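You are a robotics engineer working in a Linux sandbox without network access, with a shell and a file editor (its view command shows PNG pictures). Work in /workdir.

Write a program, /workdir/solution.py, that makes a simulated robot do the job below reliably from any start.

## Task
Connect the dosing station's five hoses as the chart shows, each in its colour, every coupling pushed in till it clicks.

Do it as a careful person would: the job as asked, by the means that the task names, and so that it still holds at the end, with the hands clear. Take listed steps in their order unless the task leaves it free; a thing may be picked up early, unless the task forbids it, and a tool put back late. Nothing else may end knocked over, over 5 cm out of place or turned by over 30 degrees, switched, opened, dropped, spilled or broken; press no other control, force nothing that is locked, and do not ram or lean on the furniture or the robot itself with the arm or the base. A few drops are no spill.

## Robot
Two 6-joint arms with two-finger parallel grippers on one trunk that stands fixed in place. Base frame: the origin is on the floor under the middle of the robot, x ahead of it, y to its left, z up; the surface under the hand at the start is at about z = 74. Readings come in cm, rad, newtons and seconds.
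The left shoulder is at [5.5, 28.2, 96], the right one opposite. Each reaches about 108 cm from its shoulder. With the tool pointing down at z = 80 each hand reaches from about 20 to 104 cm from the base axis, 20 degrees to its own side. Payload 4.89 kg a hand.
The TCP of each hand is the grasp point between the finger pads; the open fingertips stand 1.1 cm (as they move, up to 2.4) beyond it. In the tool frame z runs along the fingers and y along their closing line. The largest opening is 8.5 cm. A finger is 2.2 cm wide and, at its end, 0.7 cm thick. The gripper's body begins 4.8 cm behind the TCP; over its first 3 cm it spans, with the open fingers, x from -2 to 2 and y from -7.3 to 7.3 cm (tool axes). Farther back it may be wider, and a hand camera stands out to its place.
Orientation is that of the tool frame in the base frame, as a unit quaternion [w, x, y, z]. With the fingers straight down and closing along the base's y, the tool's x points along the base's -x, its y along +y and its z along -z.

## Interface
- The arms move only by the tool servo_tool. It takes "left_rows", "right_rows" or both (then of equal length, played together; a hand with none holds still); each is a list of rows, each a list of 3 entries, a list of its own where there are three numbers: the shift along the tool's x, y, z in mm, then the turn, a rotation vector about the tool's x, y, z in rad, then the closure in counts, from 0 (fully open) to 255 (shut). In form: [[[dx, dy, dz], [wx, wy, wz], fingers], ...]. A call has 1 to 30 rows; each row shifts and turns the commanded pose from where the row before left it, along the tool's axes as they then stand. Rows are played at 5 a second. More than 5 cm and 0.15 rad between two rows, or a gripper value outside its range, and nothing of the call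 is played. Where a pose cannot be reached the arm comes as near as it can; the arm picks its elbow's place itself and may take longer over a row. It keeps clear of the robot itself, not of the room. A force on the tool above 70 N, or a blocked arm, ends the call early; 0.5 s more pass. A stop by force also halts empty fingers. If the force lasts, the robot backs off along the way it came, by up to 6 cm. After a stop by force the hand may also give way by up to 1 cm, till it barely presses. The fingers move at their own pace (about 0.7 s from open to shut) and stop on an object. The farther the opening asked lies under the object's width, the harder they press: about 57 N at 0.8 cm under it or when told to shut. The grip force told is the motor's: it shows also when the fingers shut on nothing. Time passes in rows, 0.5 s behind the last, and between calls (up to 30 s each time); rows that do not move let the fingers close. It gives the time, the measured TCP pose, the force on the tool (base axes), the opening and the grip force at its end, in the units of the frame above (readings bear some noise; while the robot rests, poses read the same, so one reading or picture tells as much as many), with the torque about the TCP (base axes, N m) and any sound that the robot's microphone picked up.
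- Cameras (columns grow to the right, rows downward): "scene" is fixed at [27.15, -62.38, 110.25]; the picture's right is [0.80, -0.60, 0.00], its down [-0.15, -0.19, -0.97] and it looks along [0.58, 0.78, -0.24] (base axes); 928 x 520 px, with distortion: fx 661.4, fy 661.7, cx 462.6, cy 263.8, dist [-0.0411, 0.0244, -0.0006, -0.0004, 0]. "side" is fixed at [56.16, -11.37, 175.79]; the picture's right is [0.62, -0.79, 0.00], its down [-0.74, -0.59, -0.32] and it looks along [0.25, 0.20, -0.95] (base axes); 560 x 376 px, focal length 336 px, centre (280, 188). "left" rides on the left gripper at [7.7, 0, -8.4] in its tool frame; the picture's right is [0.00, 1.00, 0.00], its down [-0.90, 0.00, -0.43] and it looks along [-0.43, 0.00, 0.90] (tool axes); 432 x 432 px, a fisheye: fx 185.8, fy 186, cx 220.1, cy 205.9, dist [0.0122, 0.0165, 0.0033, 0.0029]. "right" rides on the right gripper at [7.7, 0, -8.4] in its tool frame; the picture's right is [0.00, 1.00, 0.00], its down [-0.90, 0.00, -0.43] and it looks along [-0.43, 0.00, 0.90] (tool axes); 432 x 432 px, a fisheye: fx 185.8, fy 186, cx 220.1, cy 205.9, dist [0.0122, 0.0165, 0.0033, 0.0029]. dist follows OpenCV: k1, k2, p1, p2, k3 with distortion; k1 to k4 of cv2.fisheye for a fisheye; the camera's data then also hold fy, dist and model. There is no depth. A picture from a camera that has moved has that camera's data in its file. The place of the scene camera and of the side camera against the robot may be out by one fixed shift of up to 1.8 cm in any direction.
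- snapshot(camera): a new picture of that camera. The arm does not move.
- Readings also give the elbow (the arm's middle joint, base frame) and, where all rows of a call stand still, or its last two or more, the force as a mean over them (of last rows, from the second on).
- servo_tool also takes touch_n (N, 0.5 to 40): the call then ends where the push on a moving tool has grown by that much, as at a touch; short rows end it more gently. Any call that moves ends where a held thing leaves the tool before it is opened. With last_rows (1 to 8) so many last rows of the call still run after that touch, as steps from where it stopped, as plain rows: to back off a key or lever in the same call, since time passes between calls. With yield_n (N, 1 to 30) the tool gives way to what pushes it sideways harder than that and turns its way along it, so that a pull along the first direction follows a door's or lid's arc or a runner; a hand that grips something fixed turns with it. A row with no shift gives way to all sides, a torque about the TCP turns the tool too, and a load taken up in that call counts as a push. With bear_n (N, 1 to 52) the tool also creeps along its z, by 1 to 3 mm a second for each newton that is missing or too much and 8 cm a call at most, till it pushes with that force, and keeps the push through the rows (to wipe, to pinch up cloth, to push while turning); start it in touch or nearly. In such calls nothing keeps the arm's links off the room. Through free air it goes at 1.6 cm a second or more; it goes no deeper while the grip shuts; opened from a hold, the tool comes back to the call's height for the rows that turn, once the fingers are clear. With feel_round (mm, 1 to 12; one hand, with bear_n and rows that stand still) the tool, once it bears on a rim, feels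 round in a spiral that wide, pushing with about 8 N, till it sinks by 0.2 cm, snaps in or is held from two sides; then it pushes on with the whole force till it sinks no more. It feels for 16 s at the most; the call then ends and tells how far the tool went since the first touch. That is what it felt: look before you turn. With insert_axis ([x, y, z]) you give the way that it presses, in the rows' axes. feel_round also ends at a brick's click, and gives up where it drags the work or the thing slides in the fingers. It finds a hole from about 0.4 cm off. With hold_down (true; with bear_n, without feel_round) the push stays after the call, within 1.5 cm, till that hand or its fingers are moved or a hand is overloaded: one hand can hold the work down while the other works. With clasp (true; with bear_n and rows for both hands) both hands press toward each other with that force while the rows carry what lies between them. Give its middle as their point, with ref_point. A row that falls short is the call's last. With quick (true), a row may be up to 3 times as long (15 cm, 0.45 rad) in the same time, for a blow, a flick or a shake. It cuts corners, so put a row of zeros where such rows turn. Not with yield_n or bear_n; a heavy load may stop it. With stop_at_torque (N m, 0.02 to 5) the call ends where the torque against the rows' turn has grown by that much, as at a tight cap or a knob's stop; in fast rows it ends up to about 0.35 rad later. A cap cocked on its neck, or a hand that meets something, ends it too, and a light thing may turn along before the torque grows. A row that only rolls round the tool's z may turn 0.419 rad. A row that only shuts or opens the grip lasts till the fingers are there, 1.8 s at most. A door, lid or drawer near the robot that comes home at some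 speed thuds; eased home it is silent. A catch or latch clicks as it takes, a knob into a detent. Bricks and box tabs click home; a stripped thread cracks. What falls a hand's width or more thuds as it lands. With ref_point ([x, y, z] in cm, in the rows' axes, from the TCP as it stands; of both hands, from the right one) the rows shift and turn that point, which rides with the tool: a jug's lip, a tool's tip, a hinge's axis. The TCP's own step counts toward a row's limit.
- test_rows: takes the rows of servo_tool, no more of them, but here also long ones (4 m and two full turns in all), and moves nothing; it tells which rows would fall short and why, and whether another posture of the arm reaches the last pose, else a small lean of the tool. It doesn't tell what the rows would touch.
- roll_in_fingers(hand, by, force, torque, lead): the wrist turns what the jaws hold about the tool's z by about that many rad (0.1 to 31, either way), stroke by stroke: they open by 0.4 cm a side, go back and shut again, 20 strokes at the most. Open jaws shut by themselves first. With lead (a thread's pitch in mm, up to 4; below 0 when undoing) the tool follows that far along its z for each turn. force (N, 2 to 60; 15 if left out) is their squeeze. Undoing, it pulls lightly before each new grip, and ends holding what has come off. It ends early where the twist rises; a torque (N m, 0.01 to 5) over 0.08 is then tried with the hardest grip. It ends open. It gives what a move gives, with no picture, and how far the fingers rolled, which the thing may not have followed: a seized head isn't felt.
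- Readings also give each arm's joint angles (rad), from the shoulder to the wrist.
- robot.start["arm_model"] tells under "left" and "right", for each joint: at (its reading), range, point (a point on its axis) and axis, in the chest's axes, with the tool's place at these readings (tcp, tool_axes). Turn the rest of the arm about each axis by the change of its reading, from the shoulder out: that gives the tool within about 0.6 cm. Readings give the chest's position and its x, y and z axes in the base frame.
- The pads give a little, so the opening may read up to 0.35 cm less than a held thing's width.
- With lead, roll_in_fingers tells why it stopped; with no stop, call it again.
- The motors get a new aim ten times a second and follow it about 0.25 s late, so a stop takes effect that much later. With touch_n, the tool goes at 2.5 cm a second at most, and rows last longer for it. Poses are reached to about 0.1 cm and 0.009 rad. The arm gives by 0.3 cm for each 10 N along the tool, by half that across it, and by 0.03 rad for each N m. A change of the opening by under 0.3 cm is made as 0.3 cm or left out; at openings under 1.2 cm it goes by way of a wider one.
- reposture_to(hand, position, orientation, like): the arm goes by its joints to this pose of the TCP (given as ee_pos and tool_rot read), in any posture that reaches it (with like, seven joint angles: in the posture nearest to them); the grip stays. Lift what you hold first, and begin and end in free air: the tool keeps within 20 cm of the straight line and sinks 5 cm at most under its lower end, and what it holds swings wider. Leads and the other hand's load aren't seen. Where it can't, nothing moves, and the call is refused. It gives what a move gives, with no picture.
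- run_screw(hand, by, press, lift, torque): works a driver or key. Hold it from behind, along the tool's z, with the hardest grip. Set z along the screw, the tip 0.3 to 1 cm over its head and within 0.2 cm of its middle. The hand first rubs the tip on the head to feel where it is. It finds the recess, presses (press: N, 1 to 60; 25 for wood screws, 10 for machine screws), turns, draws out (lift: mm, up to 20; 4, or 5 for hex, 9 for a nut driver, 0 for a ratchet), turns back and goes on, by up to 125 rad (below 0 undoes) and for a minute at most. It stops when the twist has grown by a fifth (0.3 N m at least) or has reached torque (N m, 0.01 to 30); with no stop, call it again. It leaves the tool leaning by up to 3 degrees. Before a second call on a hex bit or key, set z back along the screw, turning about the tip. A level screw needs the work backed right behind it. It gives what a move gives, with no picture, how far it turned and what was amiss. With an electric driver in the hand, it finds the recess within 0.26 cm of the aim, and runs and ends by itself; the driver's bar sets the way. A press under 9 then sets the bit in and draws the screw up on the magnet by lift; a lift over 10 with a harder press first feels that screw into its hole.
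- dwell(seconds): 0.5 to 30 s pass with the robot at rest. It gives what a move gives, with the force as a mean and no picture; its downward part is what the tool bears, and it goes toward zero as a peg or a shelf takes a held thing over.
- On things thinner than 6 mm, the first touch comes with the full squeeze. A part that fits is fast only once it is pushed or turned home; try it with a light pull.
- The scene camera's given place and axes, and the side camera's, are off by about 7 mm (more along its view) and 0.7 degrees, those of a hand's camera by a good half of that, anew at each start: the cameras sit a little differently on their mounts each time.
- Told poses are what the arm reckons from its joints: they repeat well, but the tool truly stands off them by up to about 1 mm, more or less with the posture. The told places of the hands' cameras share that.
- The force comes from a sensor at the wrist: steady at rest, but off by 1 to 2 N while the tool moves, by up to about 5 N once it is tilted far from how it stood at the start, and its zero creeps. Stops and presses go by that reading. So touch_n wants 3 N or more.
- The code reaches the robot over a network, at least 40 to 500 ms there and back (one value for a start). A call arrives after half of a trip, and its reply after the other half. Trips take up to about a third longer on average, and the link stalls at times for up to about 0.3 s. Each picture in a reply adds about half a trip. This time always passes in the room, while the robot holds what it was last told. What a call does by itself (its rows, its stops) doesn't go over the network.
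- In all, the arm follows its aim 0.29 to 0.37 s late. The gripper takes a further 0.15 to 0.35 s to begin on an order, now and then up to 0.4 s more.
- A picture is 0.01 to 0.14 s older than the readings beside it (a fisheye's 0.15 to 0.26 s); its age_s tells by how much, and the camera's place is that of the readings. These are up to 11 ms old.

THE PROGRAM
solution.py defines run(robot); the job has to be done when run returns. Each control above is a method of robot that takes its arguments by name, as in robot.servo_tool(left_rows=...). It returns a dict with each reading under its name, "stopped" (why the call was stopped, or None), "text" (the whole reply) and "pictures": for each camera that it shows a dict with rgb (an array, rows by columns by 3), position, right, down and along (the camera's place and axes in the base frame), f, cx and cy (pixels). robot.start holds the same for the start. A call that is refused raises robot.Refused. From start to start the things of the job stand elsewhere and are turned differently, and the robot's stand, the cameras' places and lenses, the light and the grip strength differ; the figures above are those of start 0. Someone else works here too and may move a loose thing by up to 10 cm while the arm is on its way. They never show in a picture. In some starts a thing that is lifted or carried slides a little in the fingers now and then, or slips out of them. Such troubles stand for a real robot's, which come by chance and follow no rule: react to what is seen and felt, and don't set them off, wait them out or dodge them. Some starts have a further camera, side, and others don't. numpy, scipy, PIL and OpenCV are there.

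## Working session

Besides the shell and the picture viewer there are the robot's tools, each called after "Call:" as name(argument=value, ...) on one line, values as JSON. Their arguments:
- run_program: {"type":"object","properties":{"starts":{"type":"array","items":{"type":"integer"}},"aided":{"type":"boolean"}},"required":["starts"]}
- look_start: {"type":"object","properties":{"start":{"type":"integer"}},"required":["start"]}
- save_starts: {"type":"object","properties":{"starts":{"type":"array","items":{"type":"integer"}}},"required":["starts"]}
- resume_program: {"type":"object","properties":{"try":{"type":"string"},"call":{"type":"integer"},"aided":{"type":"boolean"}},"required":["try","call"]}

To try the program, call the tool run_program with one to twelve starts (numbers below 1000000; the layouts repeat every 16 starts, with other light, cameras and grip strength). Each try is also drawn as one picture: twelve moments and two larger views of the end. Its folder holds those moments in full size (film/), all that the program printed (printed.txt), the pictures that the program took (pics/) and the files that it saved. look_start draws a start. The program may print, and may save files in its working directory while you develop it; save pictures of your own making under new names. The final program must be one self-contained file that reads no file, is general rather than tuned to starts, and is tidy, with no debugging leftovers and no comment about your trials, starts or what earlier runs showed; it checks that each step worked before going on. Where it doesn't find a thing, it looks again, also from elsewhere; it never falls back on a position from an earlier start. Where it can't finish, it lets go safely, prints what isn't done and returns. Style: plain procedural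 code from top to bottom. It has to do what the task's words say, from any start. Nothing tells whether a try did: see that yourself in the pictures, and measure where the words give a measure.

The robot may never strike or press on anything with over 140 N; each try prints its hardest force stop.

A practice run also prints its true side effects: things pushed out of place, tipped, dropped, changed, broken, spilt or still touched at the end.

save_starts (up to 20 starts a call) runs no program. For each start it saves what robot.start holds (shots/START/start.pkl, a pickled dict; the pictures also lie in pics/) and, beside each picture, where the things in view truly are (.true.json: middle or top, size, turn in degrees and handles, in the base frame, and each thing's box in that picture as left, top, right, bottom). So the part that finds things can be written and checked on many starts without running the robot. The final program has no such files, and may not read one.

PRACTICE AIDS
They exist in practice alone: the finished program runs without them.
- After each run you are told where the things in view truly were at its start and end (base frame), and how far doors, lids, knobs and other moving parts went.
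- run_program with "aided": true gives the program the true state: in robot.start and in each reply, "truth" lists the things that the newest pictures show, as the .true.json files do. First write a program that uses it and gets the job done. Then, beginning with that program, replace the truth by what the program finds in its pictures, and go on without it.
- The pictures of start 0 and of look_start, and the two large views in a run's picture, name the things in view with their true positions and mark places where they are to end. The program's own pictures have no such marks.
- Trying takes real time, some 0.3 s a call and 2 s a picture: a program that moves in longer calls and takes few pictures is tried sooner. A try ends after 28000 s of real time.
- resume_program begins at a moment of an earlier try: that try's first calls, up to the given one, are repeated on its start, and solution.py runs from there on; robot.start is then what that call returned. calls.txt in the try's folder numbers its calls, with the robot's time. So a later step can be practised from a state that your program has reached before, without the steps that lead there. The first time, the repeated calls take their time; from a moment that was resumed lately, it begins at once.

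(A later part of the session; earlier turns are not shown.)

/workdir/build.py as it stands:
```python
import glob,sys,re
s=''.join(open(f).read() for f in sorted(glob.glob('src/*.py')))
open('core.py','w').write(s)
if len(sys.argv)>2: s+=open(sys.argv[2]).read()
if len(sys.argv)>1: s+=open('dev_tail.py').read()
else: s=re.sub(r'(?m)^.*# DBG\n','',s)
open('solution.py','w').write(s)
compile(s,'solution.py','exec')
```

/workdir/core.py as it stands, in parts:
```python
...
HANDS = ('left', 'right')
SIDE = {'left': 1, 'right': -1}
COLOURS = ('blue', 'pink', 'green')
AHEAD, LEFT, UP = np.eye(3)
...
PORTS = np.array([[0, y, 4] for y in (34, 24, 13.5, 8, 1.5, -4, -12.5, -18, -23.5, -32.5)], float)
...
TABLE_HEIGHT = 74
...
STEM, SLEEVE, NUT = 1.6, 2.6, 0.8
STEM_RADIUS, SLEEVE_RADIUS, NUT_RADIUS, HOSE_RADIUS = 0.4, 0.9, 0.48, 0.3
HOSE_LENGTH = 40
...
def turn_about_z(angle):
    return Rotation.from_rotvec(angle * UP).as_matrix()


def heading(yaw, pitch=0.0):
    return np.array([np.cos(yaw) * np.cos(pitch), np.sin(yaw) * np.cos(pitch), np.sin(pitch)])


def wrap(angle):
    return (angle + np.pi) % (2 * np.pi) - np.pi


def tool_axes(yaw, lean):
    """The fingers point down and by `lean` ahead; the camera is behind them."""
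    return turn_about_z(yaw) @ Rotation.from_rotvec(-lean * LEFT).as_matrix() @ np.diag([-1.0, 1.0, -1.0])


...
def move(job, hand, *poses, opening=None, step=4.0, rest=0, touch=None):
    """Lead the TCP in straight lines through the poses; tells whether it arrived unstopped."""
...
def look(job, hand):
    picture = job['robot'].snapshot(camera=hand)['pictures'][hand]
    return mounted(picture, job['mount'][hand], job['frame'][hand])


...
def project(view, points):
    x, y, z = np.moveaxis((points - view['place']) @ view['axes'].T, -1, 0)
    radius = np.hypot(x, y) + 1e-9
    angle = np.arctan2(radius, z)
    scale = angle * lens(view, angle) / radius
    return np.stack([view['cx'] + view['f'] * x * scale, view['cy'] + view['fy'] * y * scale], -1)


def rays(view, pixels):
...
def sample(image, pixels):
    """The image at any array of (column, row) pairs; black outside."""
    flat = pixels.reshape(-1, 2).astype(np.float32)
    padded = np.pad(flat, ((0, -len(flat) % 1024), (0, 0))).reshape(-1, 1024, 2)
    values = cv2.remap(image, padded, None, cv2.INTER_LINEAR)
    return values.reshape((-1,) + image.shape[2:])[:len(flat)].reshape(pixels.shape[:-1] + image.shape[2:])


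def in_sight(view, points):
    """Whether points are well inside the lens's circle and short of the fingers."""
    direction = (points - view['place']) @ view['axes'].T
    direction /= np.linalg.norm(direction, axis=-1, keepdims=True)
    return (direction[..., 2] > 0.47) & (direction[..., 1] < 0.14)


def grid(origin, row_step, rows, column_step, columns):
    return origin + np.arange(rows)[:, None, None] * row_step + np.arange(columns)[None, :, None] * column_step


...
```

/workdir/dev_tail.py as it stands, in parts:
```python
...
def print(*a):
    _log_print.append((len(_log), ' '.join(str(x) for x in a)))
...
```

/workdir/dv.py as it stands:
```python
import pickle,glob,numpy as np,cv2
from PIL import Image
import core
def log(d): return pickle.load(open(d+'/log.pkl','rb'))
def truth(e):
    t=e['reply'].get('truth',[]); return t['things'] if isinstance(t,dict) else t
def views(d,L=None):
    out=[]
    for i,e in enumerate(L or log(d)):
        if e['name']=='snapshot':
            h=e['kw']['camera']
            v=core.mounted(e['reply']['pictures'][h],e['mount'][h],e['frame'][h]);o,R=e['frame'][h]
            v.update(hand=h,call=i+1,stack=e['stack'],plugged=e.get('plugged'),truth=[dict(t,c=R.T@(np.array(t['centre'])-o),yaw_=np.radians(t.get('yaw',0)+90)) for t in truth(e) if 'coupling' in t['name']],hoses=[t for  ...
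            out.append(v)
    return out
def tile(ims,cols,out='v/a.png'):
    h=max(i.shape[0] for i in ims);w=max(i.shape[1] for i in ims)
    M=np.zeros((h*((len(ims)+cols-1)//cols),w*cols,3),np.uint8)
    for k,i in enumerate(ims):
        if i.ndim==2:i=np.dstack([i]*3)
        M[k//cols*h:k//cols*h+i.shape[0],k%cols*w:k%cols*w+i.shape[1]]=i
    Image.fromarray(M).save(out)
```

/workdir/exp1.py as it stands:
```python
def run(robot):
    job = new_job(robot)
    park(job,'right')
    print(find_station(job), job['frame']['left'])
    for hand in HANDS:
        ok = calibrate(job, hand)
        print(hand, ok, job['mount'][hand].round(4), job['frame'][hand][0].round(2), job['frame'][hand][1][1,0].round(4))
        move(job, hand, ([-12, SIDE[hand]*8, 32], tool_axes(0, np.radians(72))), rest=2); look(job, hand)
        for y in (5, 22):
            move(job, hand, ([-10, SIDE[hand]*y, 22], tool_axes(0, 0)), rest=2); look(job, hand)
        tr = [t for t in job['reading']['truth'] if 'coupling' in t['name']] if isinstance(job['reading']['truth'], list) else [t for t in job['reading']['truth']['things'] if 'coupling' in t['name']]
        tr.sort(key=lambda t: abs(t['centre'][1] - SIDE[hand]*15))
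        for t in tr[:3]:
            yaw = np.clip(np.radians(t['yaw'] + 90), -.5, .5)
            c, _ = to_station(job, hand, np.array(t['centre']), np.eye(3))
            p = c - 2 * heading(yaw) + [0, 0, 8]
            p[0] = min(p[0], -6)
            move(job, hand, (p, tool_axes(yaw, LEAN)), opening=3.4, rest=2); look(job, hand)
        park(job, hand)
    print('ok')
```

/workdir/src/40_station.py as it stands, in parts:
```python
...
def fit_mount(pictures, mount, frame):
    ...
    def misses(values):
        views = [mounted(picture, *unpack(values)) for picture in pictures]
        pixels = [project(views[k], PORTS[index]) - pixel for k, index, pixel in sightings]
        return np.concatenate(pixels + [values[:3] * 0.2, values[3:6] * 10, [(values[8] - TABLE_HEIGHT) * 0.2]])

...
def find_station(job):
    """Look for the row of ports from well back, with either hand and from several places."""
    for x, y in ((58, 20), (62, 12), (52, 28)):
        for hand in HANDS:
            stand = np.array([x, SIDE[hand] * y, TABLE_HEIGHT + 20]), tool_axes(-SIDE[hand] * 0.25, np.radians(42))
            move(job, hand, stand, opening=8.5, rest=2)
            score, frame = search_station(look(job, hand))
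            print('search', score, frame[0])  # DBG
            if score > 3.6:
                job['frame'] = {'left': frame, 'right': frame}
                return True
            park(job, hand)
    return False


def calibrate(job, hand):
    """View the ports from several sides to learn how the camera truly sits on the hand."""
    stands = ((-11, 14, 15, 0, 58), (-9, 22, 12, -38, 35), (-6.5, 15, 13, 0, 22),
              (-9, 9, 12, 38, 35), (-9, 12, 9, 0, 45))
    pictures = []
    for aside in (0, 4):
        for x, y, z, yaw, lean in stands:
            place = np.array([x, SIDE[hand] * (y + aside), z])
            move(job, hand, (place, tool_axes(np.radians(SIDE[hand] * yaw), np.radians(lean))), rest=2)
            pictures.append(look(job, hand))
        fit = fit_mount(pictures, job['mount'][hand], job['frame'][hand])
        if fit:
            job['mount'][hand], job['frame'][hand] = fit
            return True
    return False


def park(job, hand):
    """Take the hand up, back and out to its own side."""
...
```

View /workdir/v/a.png

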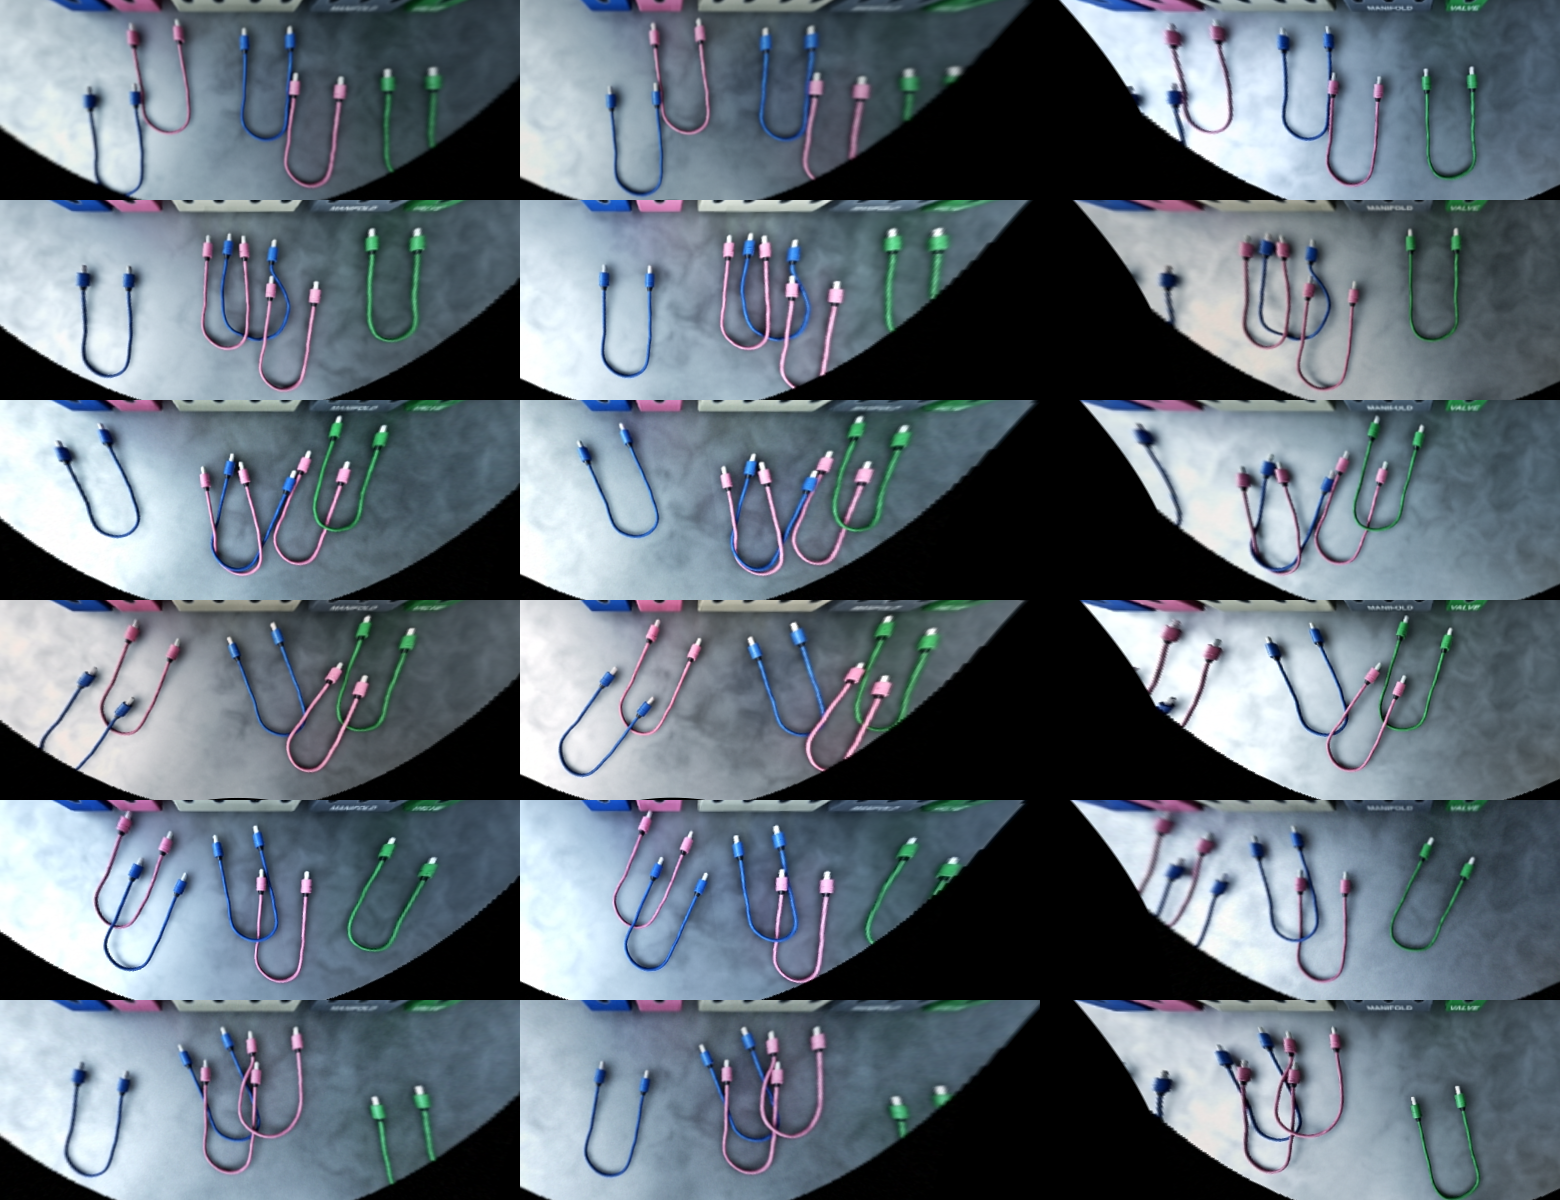

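```bash
cd /workdir; cat > t1.py <<'EOF'
from dv import *
from core import *
ims=[]
for d in sorted(glob.glob('runs/006*')):
    V=views(d); im=np.full((260,290,3),255,np.uint8)
    px=lambda m:(np.clip(((m[...,0]-m[...,1])*100+160).astype(int),0,289),np.clip((180-100*(m[...,2]-(m[...,0]+m[...,1])/2)).astype(int),0,259))
    for k in range(-3,4): cv2.line(im,(160+50*k,0),(160+50*k,260),(220,220,220));cv2.line(im,(0,180+50*k),(290,180+50*k),(220,220,220))
    for k in (7,8,18,19):
        v=V[k]
        bg=cv2.medianBlur(v['rgb'],25).astype(np.float32)
        l=np.log((v['rgb']+12.)/(bg+12)).astype(np.float32)
        P=grid(np.array([-2,v['place'][1]+25,.6]),-.2*AHEAD,150,-.2*LEFT,250)
        m=sample(l,project(v,P))[in_sight(v,P)]
        x,y=px(m);im[y,x]=0
        for t in v['truth']:
            if abs(t['c'][1]-v['place'][1])<28:
                x,y=px(sample(l,project(v,(t['c']-.8*heading(t['yaw_']))[None]))[0])
                cv2.circle(im,(int(x),int(y)),2,{'b':(0,80,255),'p':(255,0,200),'g':(0,220,0)}[t['name'][0]],-1)
    ims.append(im)
tile(ims,3)
EOF
python3 t1.py
```

```text
(no output)
```

View /workdir/v/a.png

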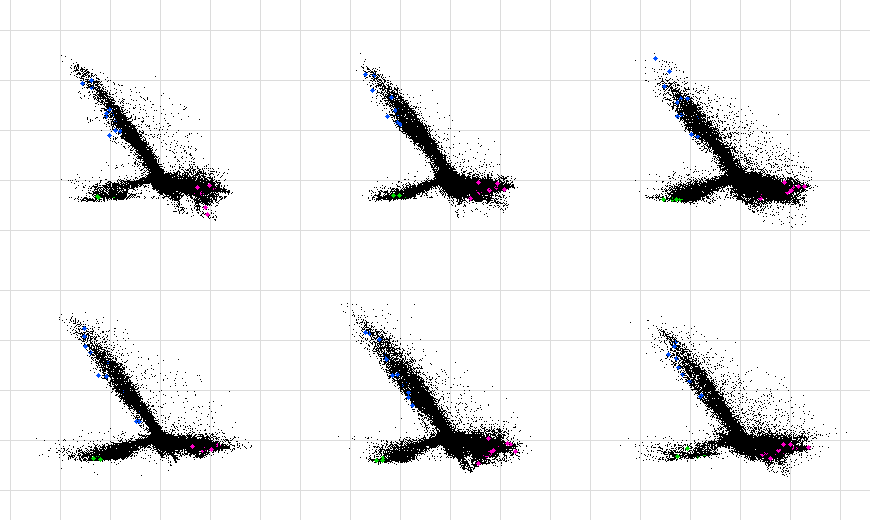

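```bash
cd /workdir; cat > src/50_table.py <<'EOF'


# ---------------------------------------------------------------- seeing the hoses

HUES = np.array([[-0.6, 0.8], [0.99, -0.12], [-0.96, -0.28]])
VIVID = np.array([0.7, 0.36, 0.42])
CELL, MAP_ROWS, MAP_COLUMNS = 0.2, 235, 600
MAP_CORNER = np.array([-0.3, 60.0, 0.0])
LEVELS = (0.3, 0.9, 1.5, 2.2, 2.9, 3.6)


def chroma_of(rgb):
    red, green, blue = np.moveaxis(np.log(rgb.astype(np.float32) + 12), -1, 0)
    return np.stack([red - green, blue - (red + green) / 2], -1)


def colour_shares(chroma):
    """How clearly blue, pink and green each chroma is, from 0 to 1."""
    along, across = chroma @ HUES.T, np.abs(chroma @ np.array([-HUES[:, 1], HUES[:, 0]]))
    return np.clip((along - 0.8 * across - 0.03) / VIVID, 0, 1).astype(np.float32)


def add_colours(view):
    """Give a view its colour shares and its darkness, both against the grey of the table."""
    rows, columns = view['rgb'].shape[:2]
    direction = rays(view, np.stack(np.meshgrid(np.arange(columns), np.arange(rows)), -1).astype(float))
    on_table = view['place'] + direction * (view['place'][2] / np.clip(-direction[..., 2:], 1e-3, None))
    table = (on_table[..., 0] < -0.5) & (on_table[..., 0] > -42) & in_sight(view, view['place'] + direction)
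    chroma, light = chroma_of(view['rgb']), view['rgb'].max(-1).astype(np.float32)
    both = np.dstack([chroma, light])
    usual = np.median(both[table], 0) if table.any() else np.array([0, 0, 128])
    ground = np.broadcast_to(usual, both.shape)
    for tolerance in (0.25, 0.13):
        plain = (table & (np.linalg.norm(chroma - ground[..., :2], axis=-1) < tolerance)).astype(np.float32)
        ground = ((cv2.GaussianBlur(both * plain[..., None], (0, 0), 11) + 0.01 * usual)
                  / (cv2.GaussianBlur(plain, (0, 0), 11)[..., None] + 0.01))
    view['colours'] = colour_shares(chroma - ground[..., :2])
    view['dark'] = np.clip((0.75 - light / ground[..., 2]) / 0.45, 0, 1).astype(np.float32)
    return view


def cells_of(points):
    """The map's (column, row) under points."""
    return (MAP_CORNER[1::-1] - points[..., 1::-1]) / CELL


def map_table(views):
    """Top views of the table: where the cameras agree on a colour at some height, and at a sleeve's height."""
    layers = []
    for level in LEVELS:
        points = grid(MAP_CORNER + level * UP, -CELL * AHEAD, MAP_ROWS, -CELL * LEFT, MAP_COLUMNS)
        total, logs, weights = 0, 0, 1e-6
        for view in views:
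            aside = np.linalg.norm(points[..., :2] - view['place'][:2], axis=-1)
            weight = (in_sight(view, points) / (1 + (aside / 24) ** 4) ** 2).astype(np.float32)[..., None]
            seen = sample(np.dstack([view['colours'], view['dark']]), project(view, points))
            total, logs, weights = total + weight * seen, logs + weight * np.log(seen + 0.1), weights + weight
        layers.append((np.exp(logs / weights) - 0.1)[..., :3] * (weights > 1e-4) * (1 - 0.06 * level))
        if level == SLEEVE_RADIUS:
            sleeve_level = total / weights
    return {'colours': np.clip(np.max(layers, 0), 0, 1).astype(np.float32), 'sleeves': sleeve_level, 'views': views}


def coupling_stencils(yaw):
    """Weights round a sleeve's middle, for its own colour and for darkness."""
    offsets = grid(19 * CELL * (AHEAD + LEFT), -CELL * AHEAD, 39, -CELL * LEFT, 39)
    along, across = offsets @ heading(yaw), np.abs(offsets @ heading(yaw + np.pi / 2))

    def patch(back, front, inner, outer):
        weight = np.clip(np.minimum.reduce([along - back, front - along, across - inner, outer - across]) / CELL + 0.5, 0, 1)
        return (weight / weight.sum()).astype(np.float32)

    colour = (0.4 * patch(-1.1, 1.1, -1, 0.4) + 0.6 * patch(-1.1, 1.1, 0.45, 0.8) - 0.45 * patch(-1.3, 1.3, 1.2, 1.6)
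              - 0.3 * patch(1.7, 2.7, -1, 0.8) - 0.2 * patch(-2.6, -1.7, 0.6, 1.1) + 0.2 * patch(-3.4, -2.4, -1, 0.25))
    return colour, 0.3 * (patch(-2.0, -1.5, -1, 0.3) - patch(1.6, 2.6, -1, 0.3))


def find_couplings(table, colour, count):
    """Up to `count` loose couplings of a colour, each as its tip and the way it points."""
    yaws = np.radians(np.arange(-180, 180, 7.5))
    own, dark = (np.ascontiguousarray(table['sleeves'][..., k]) for k in (colour, 3))
    own = np.minimum(own * 1.3, 1)
    scores = np.array([cv2.filter2D(own, -1, a, borderType=cv2.BORDER_CONSTANT)
                       + cv2.filter2D(dark, -1, b, borderType=cv2.BORDER_CONSTANT) for a, b in map(coupling_stencils, yaws)])
    best = scores.max(0)
    middles = grid(MAP_CORNER + SLEEVE_RADIUS * UP, -CELL * AHEAD, MAP_ROWS, -CELL * LEFT, MAP_COLUMNS)
    found = []
    while len(found) < count and best.max() > 0.5:
        row, column = np.unravel_index(best.argmax(), best.shape)
        middle, yaw = middles[row, column], yaws[scores[:, row, column].argmax()]
        found.append({'colour': colour, 'tip': middle + (SLEEVE / 2 + STEM) * heading(yaw), 'yaw': yaw, 'port': None,
                      'score': best.max()})  # DBG
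        best[np.linalg.norm(middles - middle, axis=-1) < 1.7] = 0
    return found


def nut_end(coupling):
    return coupling['tip'] - (STEM + SLEEVE + NUT) * heading(coupling['yaw'])


def trace_hose(table, start, ends):
    """Follow the hose from a coupling: the cost and the way to each of `ends`, and the best way to nowhere."""
    step, turns = 0.5, np.radians([-17, -10, -5, 0, 5, 10, 17])
    own = table['colours'][..., start['colour']]
    miss = 1 - np.maximum(cv2.GaussianBlur(np.minimum(own * 1.4, 1), (0, 0), 0.7), 0.6 * table['colours'].max(-1))
    aside = np.repeat([-0.3, 0, 0.3], 3)
    yaws = start['yaw'] + np.pi + np.tile([-0.15, 0, 0.15], 3)
    places = nut_end(start)[:2] + aside[:, None] * heading(start['yaw'] + np.pi / 2)[:2]
    costs = np.abs(aside)
    history = [(places, None)]
    arrivals = [(np.inf, 0, 0)] * (len(ends) + 1)
    for n in range(1, int((HOSE_LENGTH + 4) / step)):
        parents = np.repeat(np.arange(len(costs)), len(turns))
        turn = np.tile(turns, len(costs))
        yaws = yaws[parents] + turn
        places = places[parents] + step * np.stack([np.cos(yaws), np.sin(yaws)], -1)
        costs = costs[parents] + 1 - sample(1 - miss, cells_of(places)) + 6 * turn ** 2
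        order = np.argsort(costs)
        keys = np.round(np.c_[places / 0.3, yaws / 0.2]).astype(np.int64) @ [10 ** 8, 10 ** 4, 1]
        keep = order[np.sort(np.unique(keys[order], return_index=True)[1])[:1200]]
        places, yaws, costs = places[keep], yaws[keep], costs[keep]
        history.append((places, parents[keep]))
        excess = n * step - HOSE_LENGTH
        if excess < -8:
            continue
        fair = costs - costs.min() * excess / (n * step) + (0.8 if excess > 0 else 0.4) * excess ** 2
        totals = [fair + 3 * ((places - nut_end(end)[:2]) ** 2).sum(-1) + 6 * wrap(yaws - end['yaw']) ** 2 for end in ends]
        for k, total in enumerate(totals + [fair]):
            arrivals[k] = min(arrivals[k], (total.min(), n, total.argmin()))
    traces = []
    for cost, n, index in arrivals:
        way = []
        for places, parents in history[n::-1]:
            way.append(places[index])
            index = None if parents is None else parents[index]
        traces.append((cost, np.array(way[::-1])))
    return traces


def pair_up(table, ends):
    """Give each coupling of one colour its hose's way and its mate; tells how sure the pairing is."""
    traces = [trace_hose(table, end, ends) for end in ends]
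    options = []
    for mates in itertools.permutations(range(len(ends))):
        if all(mates[m] == k for k, m in enumerate(mates)):
            options.append((sum(traces[k][-1][0] + 14 if m == k else traces[k][m][0] for k, m in enumerate(mates)), mates))
    options.sort()
    for k, m in enumerate(options[0][1]):
        ends[k]['mate'] = None if m == k else ends[m]
        ends[k]['way'] = traces[k][-1 if m == k else m][1]
        ends[k]['doubt'] = traces[k][-1 if m == k else m][0]
        ends[k]['sureness'] = min([cost - options[0][0] for cost, mates in options if mates[k] != m], default=99)


def find_hoses(table, links, plugged):
    """All couplings, loose or in a port, with their hoses."""
    couplings = []
    for colour in range(len(COLOURS)):
        ports = [port for port in links if links[port][0] == colour]
        ends = [{'colour': colour, 'tip': PORTS[port] + STEM * AHEAD, 'yaw': 0.0, 'port': port} for port in ports if port in plugged]
        ends += find_couplings(table, colour, len(ports) - len(ends))
        pair_up(table, ends)
        couplings += ends
    return couplings
EOF
cat >> dv.py <<'EOF'
LINKS={0:(0,2),2:(0,0),1:(1,4),4:(1,1),3:(0,7),7:(0,3),5:(1,8),8:(1,5),6:(2,9),9:(2,6)}
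def draw_table(table,cs,s=1):
    c=table['colours'];im=(np.clip(c@np.array([[.1,.4,1],[1,.35,.7],[.1,.9,.2]]),0,1)*255).astype(np.uint8)
    im=cv2.resize(im,None,fx=s,fy=s,interpolation=cv2.INTER_LINEAR)
    P=lambda p:tuple(int(round(q)) for q in (core.cells_of(np.asarray(p))+.5)*s-.5)
    for k in cs:
        if 'way' in k:
            for q in k['way'][:len(k['way'])//2:2]: cv2.circle(im,P(q),0,(255,255,255),-1)
        cv2.line(im,P(k['tip']),P(core.nut_end(k)),(255,255,0),1)
    return im
EOF
python3 build.py dev exp1.py; cat > t1.py <<'EOF'
from dv import *
from core import *
import time,core
ims=[]
for d in sorted(glob.glob('runs/006*')):
    V=views(d);t=time.time()
    vs=[add_colours(V[k]) for k in (7,8,18,19)]
    T=map_table(vs);t1=time.time();cs=find_hoses(T,LINKS,set())
    tr=vs[0]['truth']
    print(d,round(t1-t,1),round(time.time()-t1,1),len(cs))
    out=[]
    for c in cs:
        q=min(tr,key=lambda q:np.linalg.norm(q['c']+2.1*heading(q['yaw_'])-c['tip']))
        out.append('%.2f e%.1f a%d L%.0f d%.0f s%.0f'%(c['score'],np.linalg.norm((q['c']+2.1*heading(q['yaw_'])-c['tip'])[:2]),np.degrees(wrap(c['yaw']-q['yaw_'])),len(c['way'])*.5-.5,c['doubt'],c['sureness']))
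    print(' | '.join(out))
    ims.append(draw_table(T,cs))
tile(ims,2)
EOF
python3 t1.py
```

```text
runs/006_start1 0.7 2.9 10
1.29 e0.3 a5 L40 d13 s28 | 1.27 e0.2 a3 L39 d10 s26 | 1.26 e0.4 a-2 L40 d12 s28 | 1.25 e0.2 a3 L39 d11 s26 | 1.31 e0.2 a4 L40 d6 s28 | 1.27 e0.2 a2 L40 d6 s28 | 1.26 e0.1 a2 L40 d6 s28 | 1.25 e0.3 a4 L40 d5 s28 | 1.24 e0.3 a5 L40 d4 s27 | 1.20 e0.3 a5 L39 d4 s27
runs/006_start10 0.7 2.9 10
1.36 e0.1 a0 L40 d7 s27 | 1.35 e0.1 a0 L39 d6 s27 | 1.31 e0.4 a6 L40 d11 s27 | 1.28 e0.1 a0 L40 d12 s27 | 1.32 e0.2 a4 L40 d6 s28 | 1.30 e0.1 a0 L39 d7 s28 | 1.28 e0.2 a-1 L40 d7 s28 | 1.23 e0.2 a4 L40 d7 s28 | 1.19 e0.3 a0 L40 d3 s28 | 1.16 e0.3 a0 L40 d4 s28
runs/006_start14 0.7 2.8 10
1.29 e0.3 a0 L40 d7 s28 | 1.28 e0.1 a0 L40 d15 s28 | 1.24 e0.4 a-2 L40 d16 s28 | 1.19 e0.3 a0 L40 d7 s28 | 1.27 e0.3 a0 L40 d6 s28 | 1.23 e0.2 a2 L40 d6 s28 | 1.22 e0.5 a-3 L40 d12 s27 | 1.17 e0.2 a0 L40 d12 s27 | 1.27 e0.2 a0 L40 d5 s28 | 1.19 e0.4 a7 L40 d5 s28
runs/006_start6 0.6 2.8 10
1.34 e0.2 a0 L39 d8 s26 | 1.30 e0.1 a1 L38 d8 s26 | 1.29 e0.1 a0 L40 d14 s28 | 1.27 e0.1 a0 L40 d14 s28 | 1.35 e0.1 a1 L40 d7 s28 | 1.35 e0.2 a1 L40 d7 s28 | 1.27 e0.3 a4 L40 d5 s28 | 1.23 e0.2 a1 L40 d5 s28 | 1.27 e0.2 a2 L40 d6 s28 | 1.26 e0.4 a2 L40 d6 s28
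runs/006_start7 0.7 2.9 10
1.37 e0.2 a1 L40 d7 s28 | 1.35 e0.1 a1 L40 d7 s28 | 1.29 e0.2 a0 L40 d9 s28 | 1.28 e0.2 a4 L40 d8 s28 | 1.35 e0.3 a0 L40 d7 s28 | 1.30 e0.2 a2 L40 d8 s27 | 1.29 e0.2 a2 L40 d8 s27 | 1.27 e0.3 a0 L40 d7 s28 | 1.24 e0.1 a2 L40 d4 s27 | 1.24 e0.2 a2 L40 d4 s27
runs/006_start8 0.7 2.8 10
1.33 e0.2 a3 L39 d8 s27 | 1.32 e0.3 a3 L40 d8 s27 | 1.31 e0.2 a-1 L40 d23 s28 | 1.28 e0.1 a0 L40 d23 s28 | 1.27 e0.1 a1 L40 d6 s27 | 1.26 e0.1 a0 L39 d5 s28 | 1.25 e0.1 a1 L40 d6 s27 | 1.07 e0.4 a-3 L40 d6 s28 | 1.29 e0.1 a2 L39 d5 s27 | 1.27 e0.2 a0 L39 d5 s27
```

View /workdir/v/a.png

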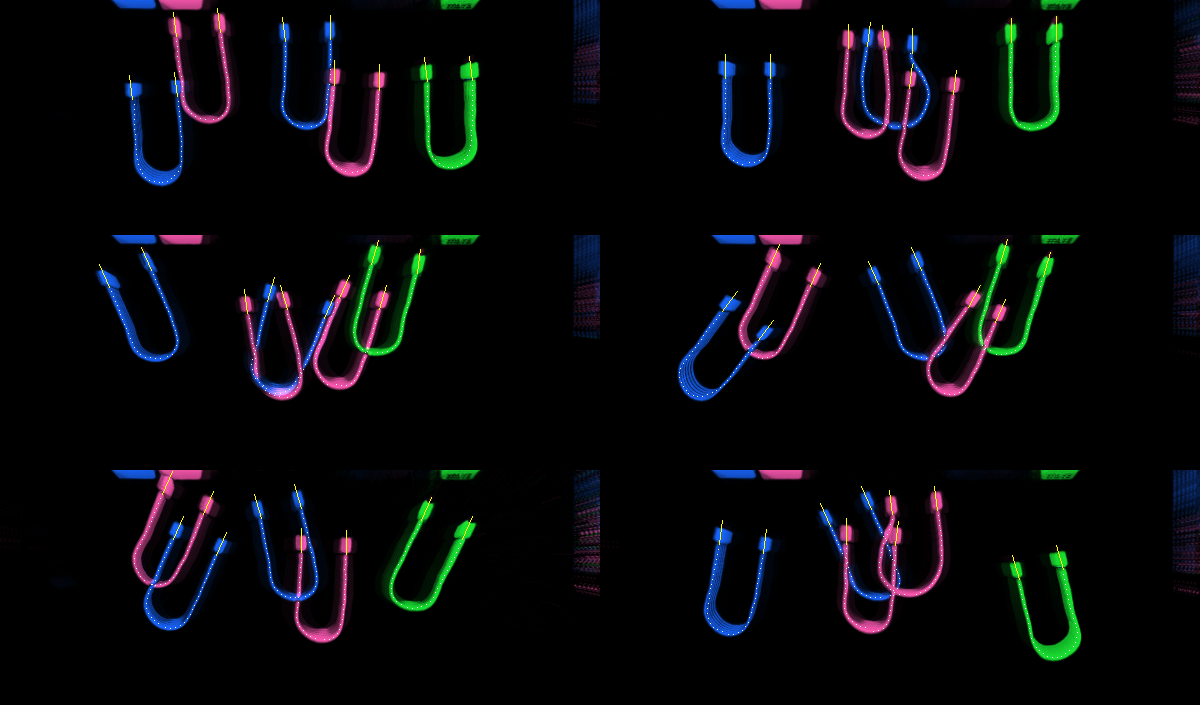

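```bash
cd /workdir
python3 - <<'EOF'
s=open('src/50_table.py').read()
s=s.replace("""        layers.append((np.exp(logs / weights) - 0.1)[..., :3] * (weights > 1e-4) * (1 - 0.06 * level))
""","""        likely = (weights > 1e-4) * np.clip(1 - 0.06 * level - 0.02 * max(0, level - 1.5) * (-points[..., :1] - 14).clip(0), 0, 1)
        layers.append((np.exp(logs / weights) - 0.1)[..., :3] * likely)
""")
s=s.replace("""            seen = sample(np.dstack([view['colours'], view['dark']]), project(view, points))
""","""            seen = sample(np.dstack([view['colours'], view['dark']]) * view['table'][..., None], project(view, points))
""")
s=s.replace("""    view['colours'] = colour_shares(""","""    view['table'] = (on_table[..., 0] < -0.2) & (direction[..., 2] < 0)
    view['colours'] = colour_shares(""")
s=s.replace("""    miss = 1 - np.maximum(cv2""","""    hose = np.maximum(cv2""").replace("1 - sample(1 - miss, cells_of(places))","1 - sample(hose, cells_of(places))")
open('src/50_table.py','w').write(s)
EOF
cat > src/45_chart.py <<'EOF'


# ---------------------------------------------------------------- reading the chart

def chart_links(view):
    """For each port its hose's colour and the port at the other end; None unless all of it is plain."""
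    rgb = sample(view['rgb'], project(view, grid(np.array([24.0, 42, 50]), -0.15 * UP, 250, -0.15 * LEFT, 560)))
    chroma, light = chroma_of(rgb), rgb.max(-1)
    middle = np.s_[90:170, 190:370]
    paper = np.median(chroma[middle], (0, 1))
    plain = (np.linalg.norm(chroma - paper, axis=-1) < 0.12) & (light > 0.7 * np.median(light[middle]))
    plain = ndimage.binary_opening(ndimage.binary_closing(plain, np.ones((9, 9))), np.ones((15, 15)))
    patches = ndimage.label(plain)[0]
    board = ndimage.binary_fill_holes(patches == np.bincount(patches[middle].ravel(), minlength=2)[1:].argmax() + 1)
    shares = colour_shares(chroma - paper)
    ink = (shares > 0.3) & ndimage.binary_erosion(board, iterations=4)[..., None]
    upright = ndimage.binary_opening(ink, np.ones((9, 1, 1)))
    rows = [row for row in range(len(ink)) if ndimage.label(upright[row].any(-1))[1] == len(PORTS)]
    if not rows:
        return None
    top = rows[min(3, len(rows) - 1)]
    runs = ndimage.label(upright[top].any(-1))[0]
    corners = []
    for port in range(len(PORTS)):
        colour = shares[top, runs == port + 1].sum(0).argmax()
        row, column, gap = top, np.flatnonzero(runs == port + 1).mean(), 0
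        while gap < 16 and row + 1 < len(ink):
            row += 1
            near = np.arange(max(0, round(column) - 6), min(ink.shape[1], round(column) + 7))
            line = near[ink[row, near, colour]]
            gap = 0 if len(line) else gap + 1
            if 0 < len(line) < 8:
                column += 0.3 * (line.mean() - column)
        corners.append((colour, np.array([column, row - gap - 2])))
    links = {}
    for a, b in sorted(itertools.combinations(range(len(PORTS)), 2), key=lambda pair: pair[1] - pair[0]):
        (colour, start), (other, end) = corners[a], corners[b]
        line = ndimage.binary_dilation(ink[..., colour], iterations=3).astype(np.float32)
        if colour == other and not {a, b} & set(links) and sample(line, np.linspace(start, end, 60)).mean() > 0.8:
            links[a], links[b] = (int(colour), b), (int(colour), a)
    return links if len(links) == len(PORTS) else None


def read_chart(job):
    for x, y, z in ((-12, 5, 32), (-7, 2, 34), (-16, 9, 30), (-10, 0, 28)):
        for hand in HANDS[::-1]:
            make_way(job, hand)
            move(job, hand, (np.array([x, SIDE[hand] * y, z]), tool_axes(0, np.radians(78))), rest=2)
            links = chart_links(look(job, hand))
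            if links:
                return links
    return None
EOF
cat > src/60_close.py <<'EOF'


# ---------------------------------------------------------------- a coupling seen from close by

def outline_distance(view, pixels, tip, axis, front, back, radius):
    """How far pixels lie outside the outline of a round part that spans front to back behind the tip."""
    side = np.cross(UP, axis) / np.linalg.norm(np.cross(UP, axis))
    angles = np.arange(24)[:, None] * np.pi / 12
    rim = radius * (np.cos(angles) * side + np.sin(angles) * np.cross(axis, side))
    corners = project(view, np.vstack([tip - front * axis + rim, tip - back * axis + rim]))
    corners = corners[cv2.convexHull(corners.astype(np.float32), returnPoints=False)[:, 0]]
    edges = np.roll(corners, -1, 0) - corners
    normals = edges[:, ::-1] * [1, -1] / np.linalg.norm(edges, axis=1, keepdims=True)
    return (pixels @ normals.T - (corners * normals).sum(1)).max(1)


def cover(distance, blur):
    return 0.5 - 0.5 * np.tanh(distance / blur)


def fit_coupling(views, coupling):
    """Fit a loose coupling's sleeve to the pictures; returns the coupling and its misfit."""
    colour = coupling['colour']
    values = np.r_[coupling['tip'], coupling['yaw'], 0, 0]

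    def misses(values):
        tip, axis = values[:3], heading(*values[3:5])
        out = []
        for view, pixels, seen, weight in patches:
            sleeve = cover(outline_distance(view, pixels, tip, axis, STEM, STEM + SLEEVE, SLEEVE_RADIUS) - values[5], blur)
            nut = cover(outline_distance(view, pixels, tip, axis, STEM + SLEEVE, STEM + SLEEVE + NUT, NUT_RADIUS), blur)
            out.append((sleeve * (1 - nut) - seen) * weight)
        return np.concatenate(out + [[values[4] * 6, values[5] * 1.5, (values[2] - values[4] * STEM - SLEEVE_RADIUS) * 0.7]])

    for blur, margin in ((4.0, 12), (2.0, 7), (1.2, 4)):
        tip, axis = values[:3], heading(*values[3:5])
        patches = []
        for view in views:
            around = np.round(project(view, tip - 3 * axis)) + np.stack(np.mgrid[-45:46, -45:46], -1).reshape(-1, 2)
            distance = outline_distance(view, around, tip, axis, STEM, STEM + SLEEVE, SLEEVE_RADIUS)
            hose = outline_distance(view, around, tip, axis, STEM + SLEEVE + NUT, STEM + SLEEVE + 4, HOSE_RADIUS)
            pixels = around[(distance < margin) & (hose > 0.5 * margin)]
            shares = sample(view['colours'], pixels)
            seen = np.clip(shares[:, colour] / max(0.8 * np.percentile(shares[:, colour], 85), 0.3), 0, 1)
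            patches.append((view, pixels, seen, 1.0 * (np.delete(shares, colour, 1).max(1) < 0.3)))
        fit = least_squares(misses, values, loss='soft_l1', f_scale=0.3, x_scale=[1, 1, 1, 0.3, 0.3, 3],
                            diff_step=None, max_nfev=25)
        values = fit.x
    return dict(coupling, tip=values[:3], yaw=values[3], pitch=values[4]), np.sqrt(np.mean(fit.fun ** 2))


def still_there(view, coupling):
    """Whether the hose lies in a view as it was traced."""
    way = coupling['way']
    points = np.concatenate([np.c_[way, np.full(len(way), level)][None] for level in LEVELS])
    shares = sample(cv2.dilate(view['colours'], np.ones((5, 5))), project(view, points))
    shown = in_sight(view, points[0])
    return shown.sum() < 10 or (shares.max((0, 2))[shown] > 0.3).mean() > 0.7
EOF
cat >> src/40_station.py <<'EOF'


def make_way(job, hand):
    """Park the other hand, so that this one can work."""
    other = HANDS[hand == 'left']
    if other not in job['parked']:
        park(job, other)
    job['parked'].discard(hand)
EOF
python3 - <<'EOF'
s=open('src/40_station.py').read()
s=s.replace("""            stand = np.array([x,""","""            make_way(job, hand)
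            stand = np.array([x,""").replace("""                return True
            park(job, hand)
""","""                return True
""").replace("""    pictures = []
    for aside""","""    pictures = []
    make_way(job, hand)
    for aside""").replace("(values[8] - TABLE_HEIGHT) * 0.2]","(values[8] - TABLE_HEIGHT) * 1.5]")
open('src/40_station.py','w').write(s)
EOF
python3 build.py dev exp1.py; cat > t1.py <<'EOF'
from dv import *
from core import *
import time,core
for d in sorted(glob.glob('runs/006*')):
    V=views(d)
    print(d,[chart_links(V[k])==LINKS for k in (6,17)])
    vs=[add_colours(V[k]) for k in (7,8,18,19)]
    out=[]
    for k in (9,10,11,20,21,22):
        v=add_colours(V[k]);h=v['hand']
        tr=sorted(v['truth'],key=lambda t:abs(t['centre'][1]-SIDE[h]*15))[(k-9)%11]
        tip=tr['c']+2.1*heading(tr['yaw_'])
        ov=min([q for q in vs if q['hand']==h],key=lambda q:abs(q['place'][1]-tip[1]))
        t=time.time()
        c,m=fit_coupling([v,ov],{'colour':COLOURS.index(tr['name'].split()[0]),'tip':tip+[.3,-.3,0],'yaw':tr['yaw_']+.1})
        e=turn_about_z(-tr['yaw_'])@(c['tip']-tip)
        out.append('%s y%d p%d m%.2f'%((e*10).round(1),np.degrees(c['yaw']-tr['yaw_']),np.degrees(c['pitch']),m))
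    print(' | '.join(out),round(time.time()-t,2))
EOF
python3 t1.py
```

```text
runs/006_start1 [False, True]
[-1.4 -3.2 -2.5] y-4 p0 m0.22 | [-1.9  0.9 -0.9] y0 p0 m0.16 | [-0.9 -9.  -5. ] y-11 p-1 m0.29 | [-2.3 -0.1  1.3] y0 p1 m0.20 | [-1.6  0.1  1.3] y0 p1 m0.19 | [-2.5  0.8  2.9] y0 p1 m0.15 0.25
runs/006_start10 [False, False]
[-0.8 -0.1  0.2] y0 p0 m0.18 | [-1.4  0.9  1.2] y0 p0 m0.15 | [-0.5 -2.6 -1.4] y-3 p-4 m0.25 | [-1.5  0.   0.9] y0 p1 m0.19 | [-2.   0.1  0.2] y0 p-1 m0.17 | [-0.1 -0.3  0.6] y0 p2 m0.22 0.27
runs/006_start14 [True, True]
[-1.1 -1.   1.1] y0 p-1 m0.23 | [-0.4 -5.3 -2.5] y-7 p-5 m0.26 | [ 0.5 -1.4 -1. ] y-1 p-1 m0.19 | [-1.7  3.2  1.3] y1 p2 m0.17 | [-1.1  1.8  1.5] y0 p3 m0.21 | [-0.9  3.2  0.9] y0 p1 m0.20 0.31
runs/006_start6 [False, True]
[ 1.8 -6.8 -2.1] y-8 p0 m0.34 | [ -0.9 -10.2   0.3] y-13 p0 m0.38 | [-0.7  0.1  2.2] y0 p0 m0.15 | [-1.2  0.   0. ] y-1 p0 m0.20 | [-0.7  2.6 -0.1] y0 p0 m0.13 | [-1.1  0.7  0.3] y-1 p0 m0.22 0.33
runs/006_start7 [False, True]
[-0.6  0.3 -0.2] y0 p-1 m0.14 | [-0.1 -7.5 -0.8] y-9 p0 m0.27 | [0.1 0.3 0.4] y0 p0 m0.15 | [-2.2  0.5  3.3] y0 p2 m0.22 | [-1.8  0.9  2.6] y0 p2 m0.22 | [-1.6 -0.8  1. ] y-2 p0 m0.19 0.29
runs/006_start8 [True, True]
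[-2.3 -0.2  1.8] y0 p1 m0.18 | [-2.6  1.6 -0.2] y1 p-2 m0.13 | [-2.  11.4  2.9] y16 p2 m0.37 | [-0.4  1.2  0.2] y0 p-1 m0.14 | [-0.3  1.2 -0.4] y0 p-2 m0.16 | [-0.9 -0.   2.9] y-1 p1 m0.18 0.37
```

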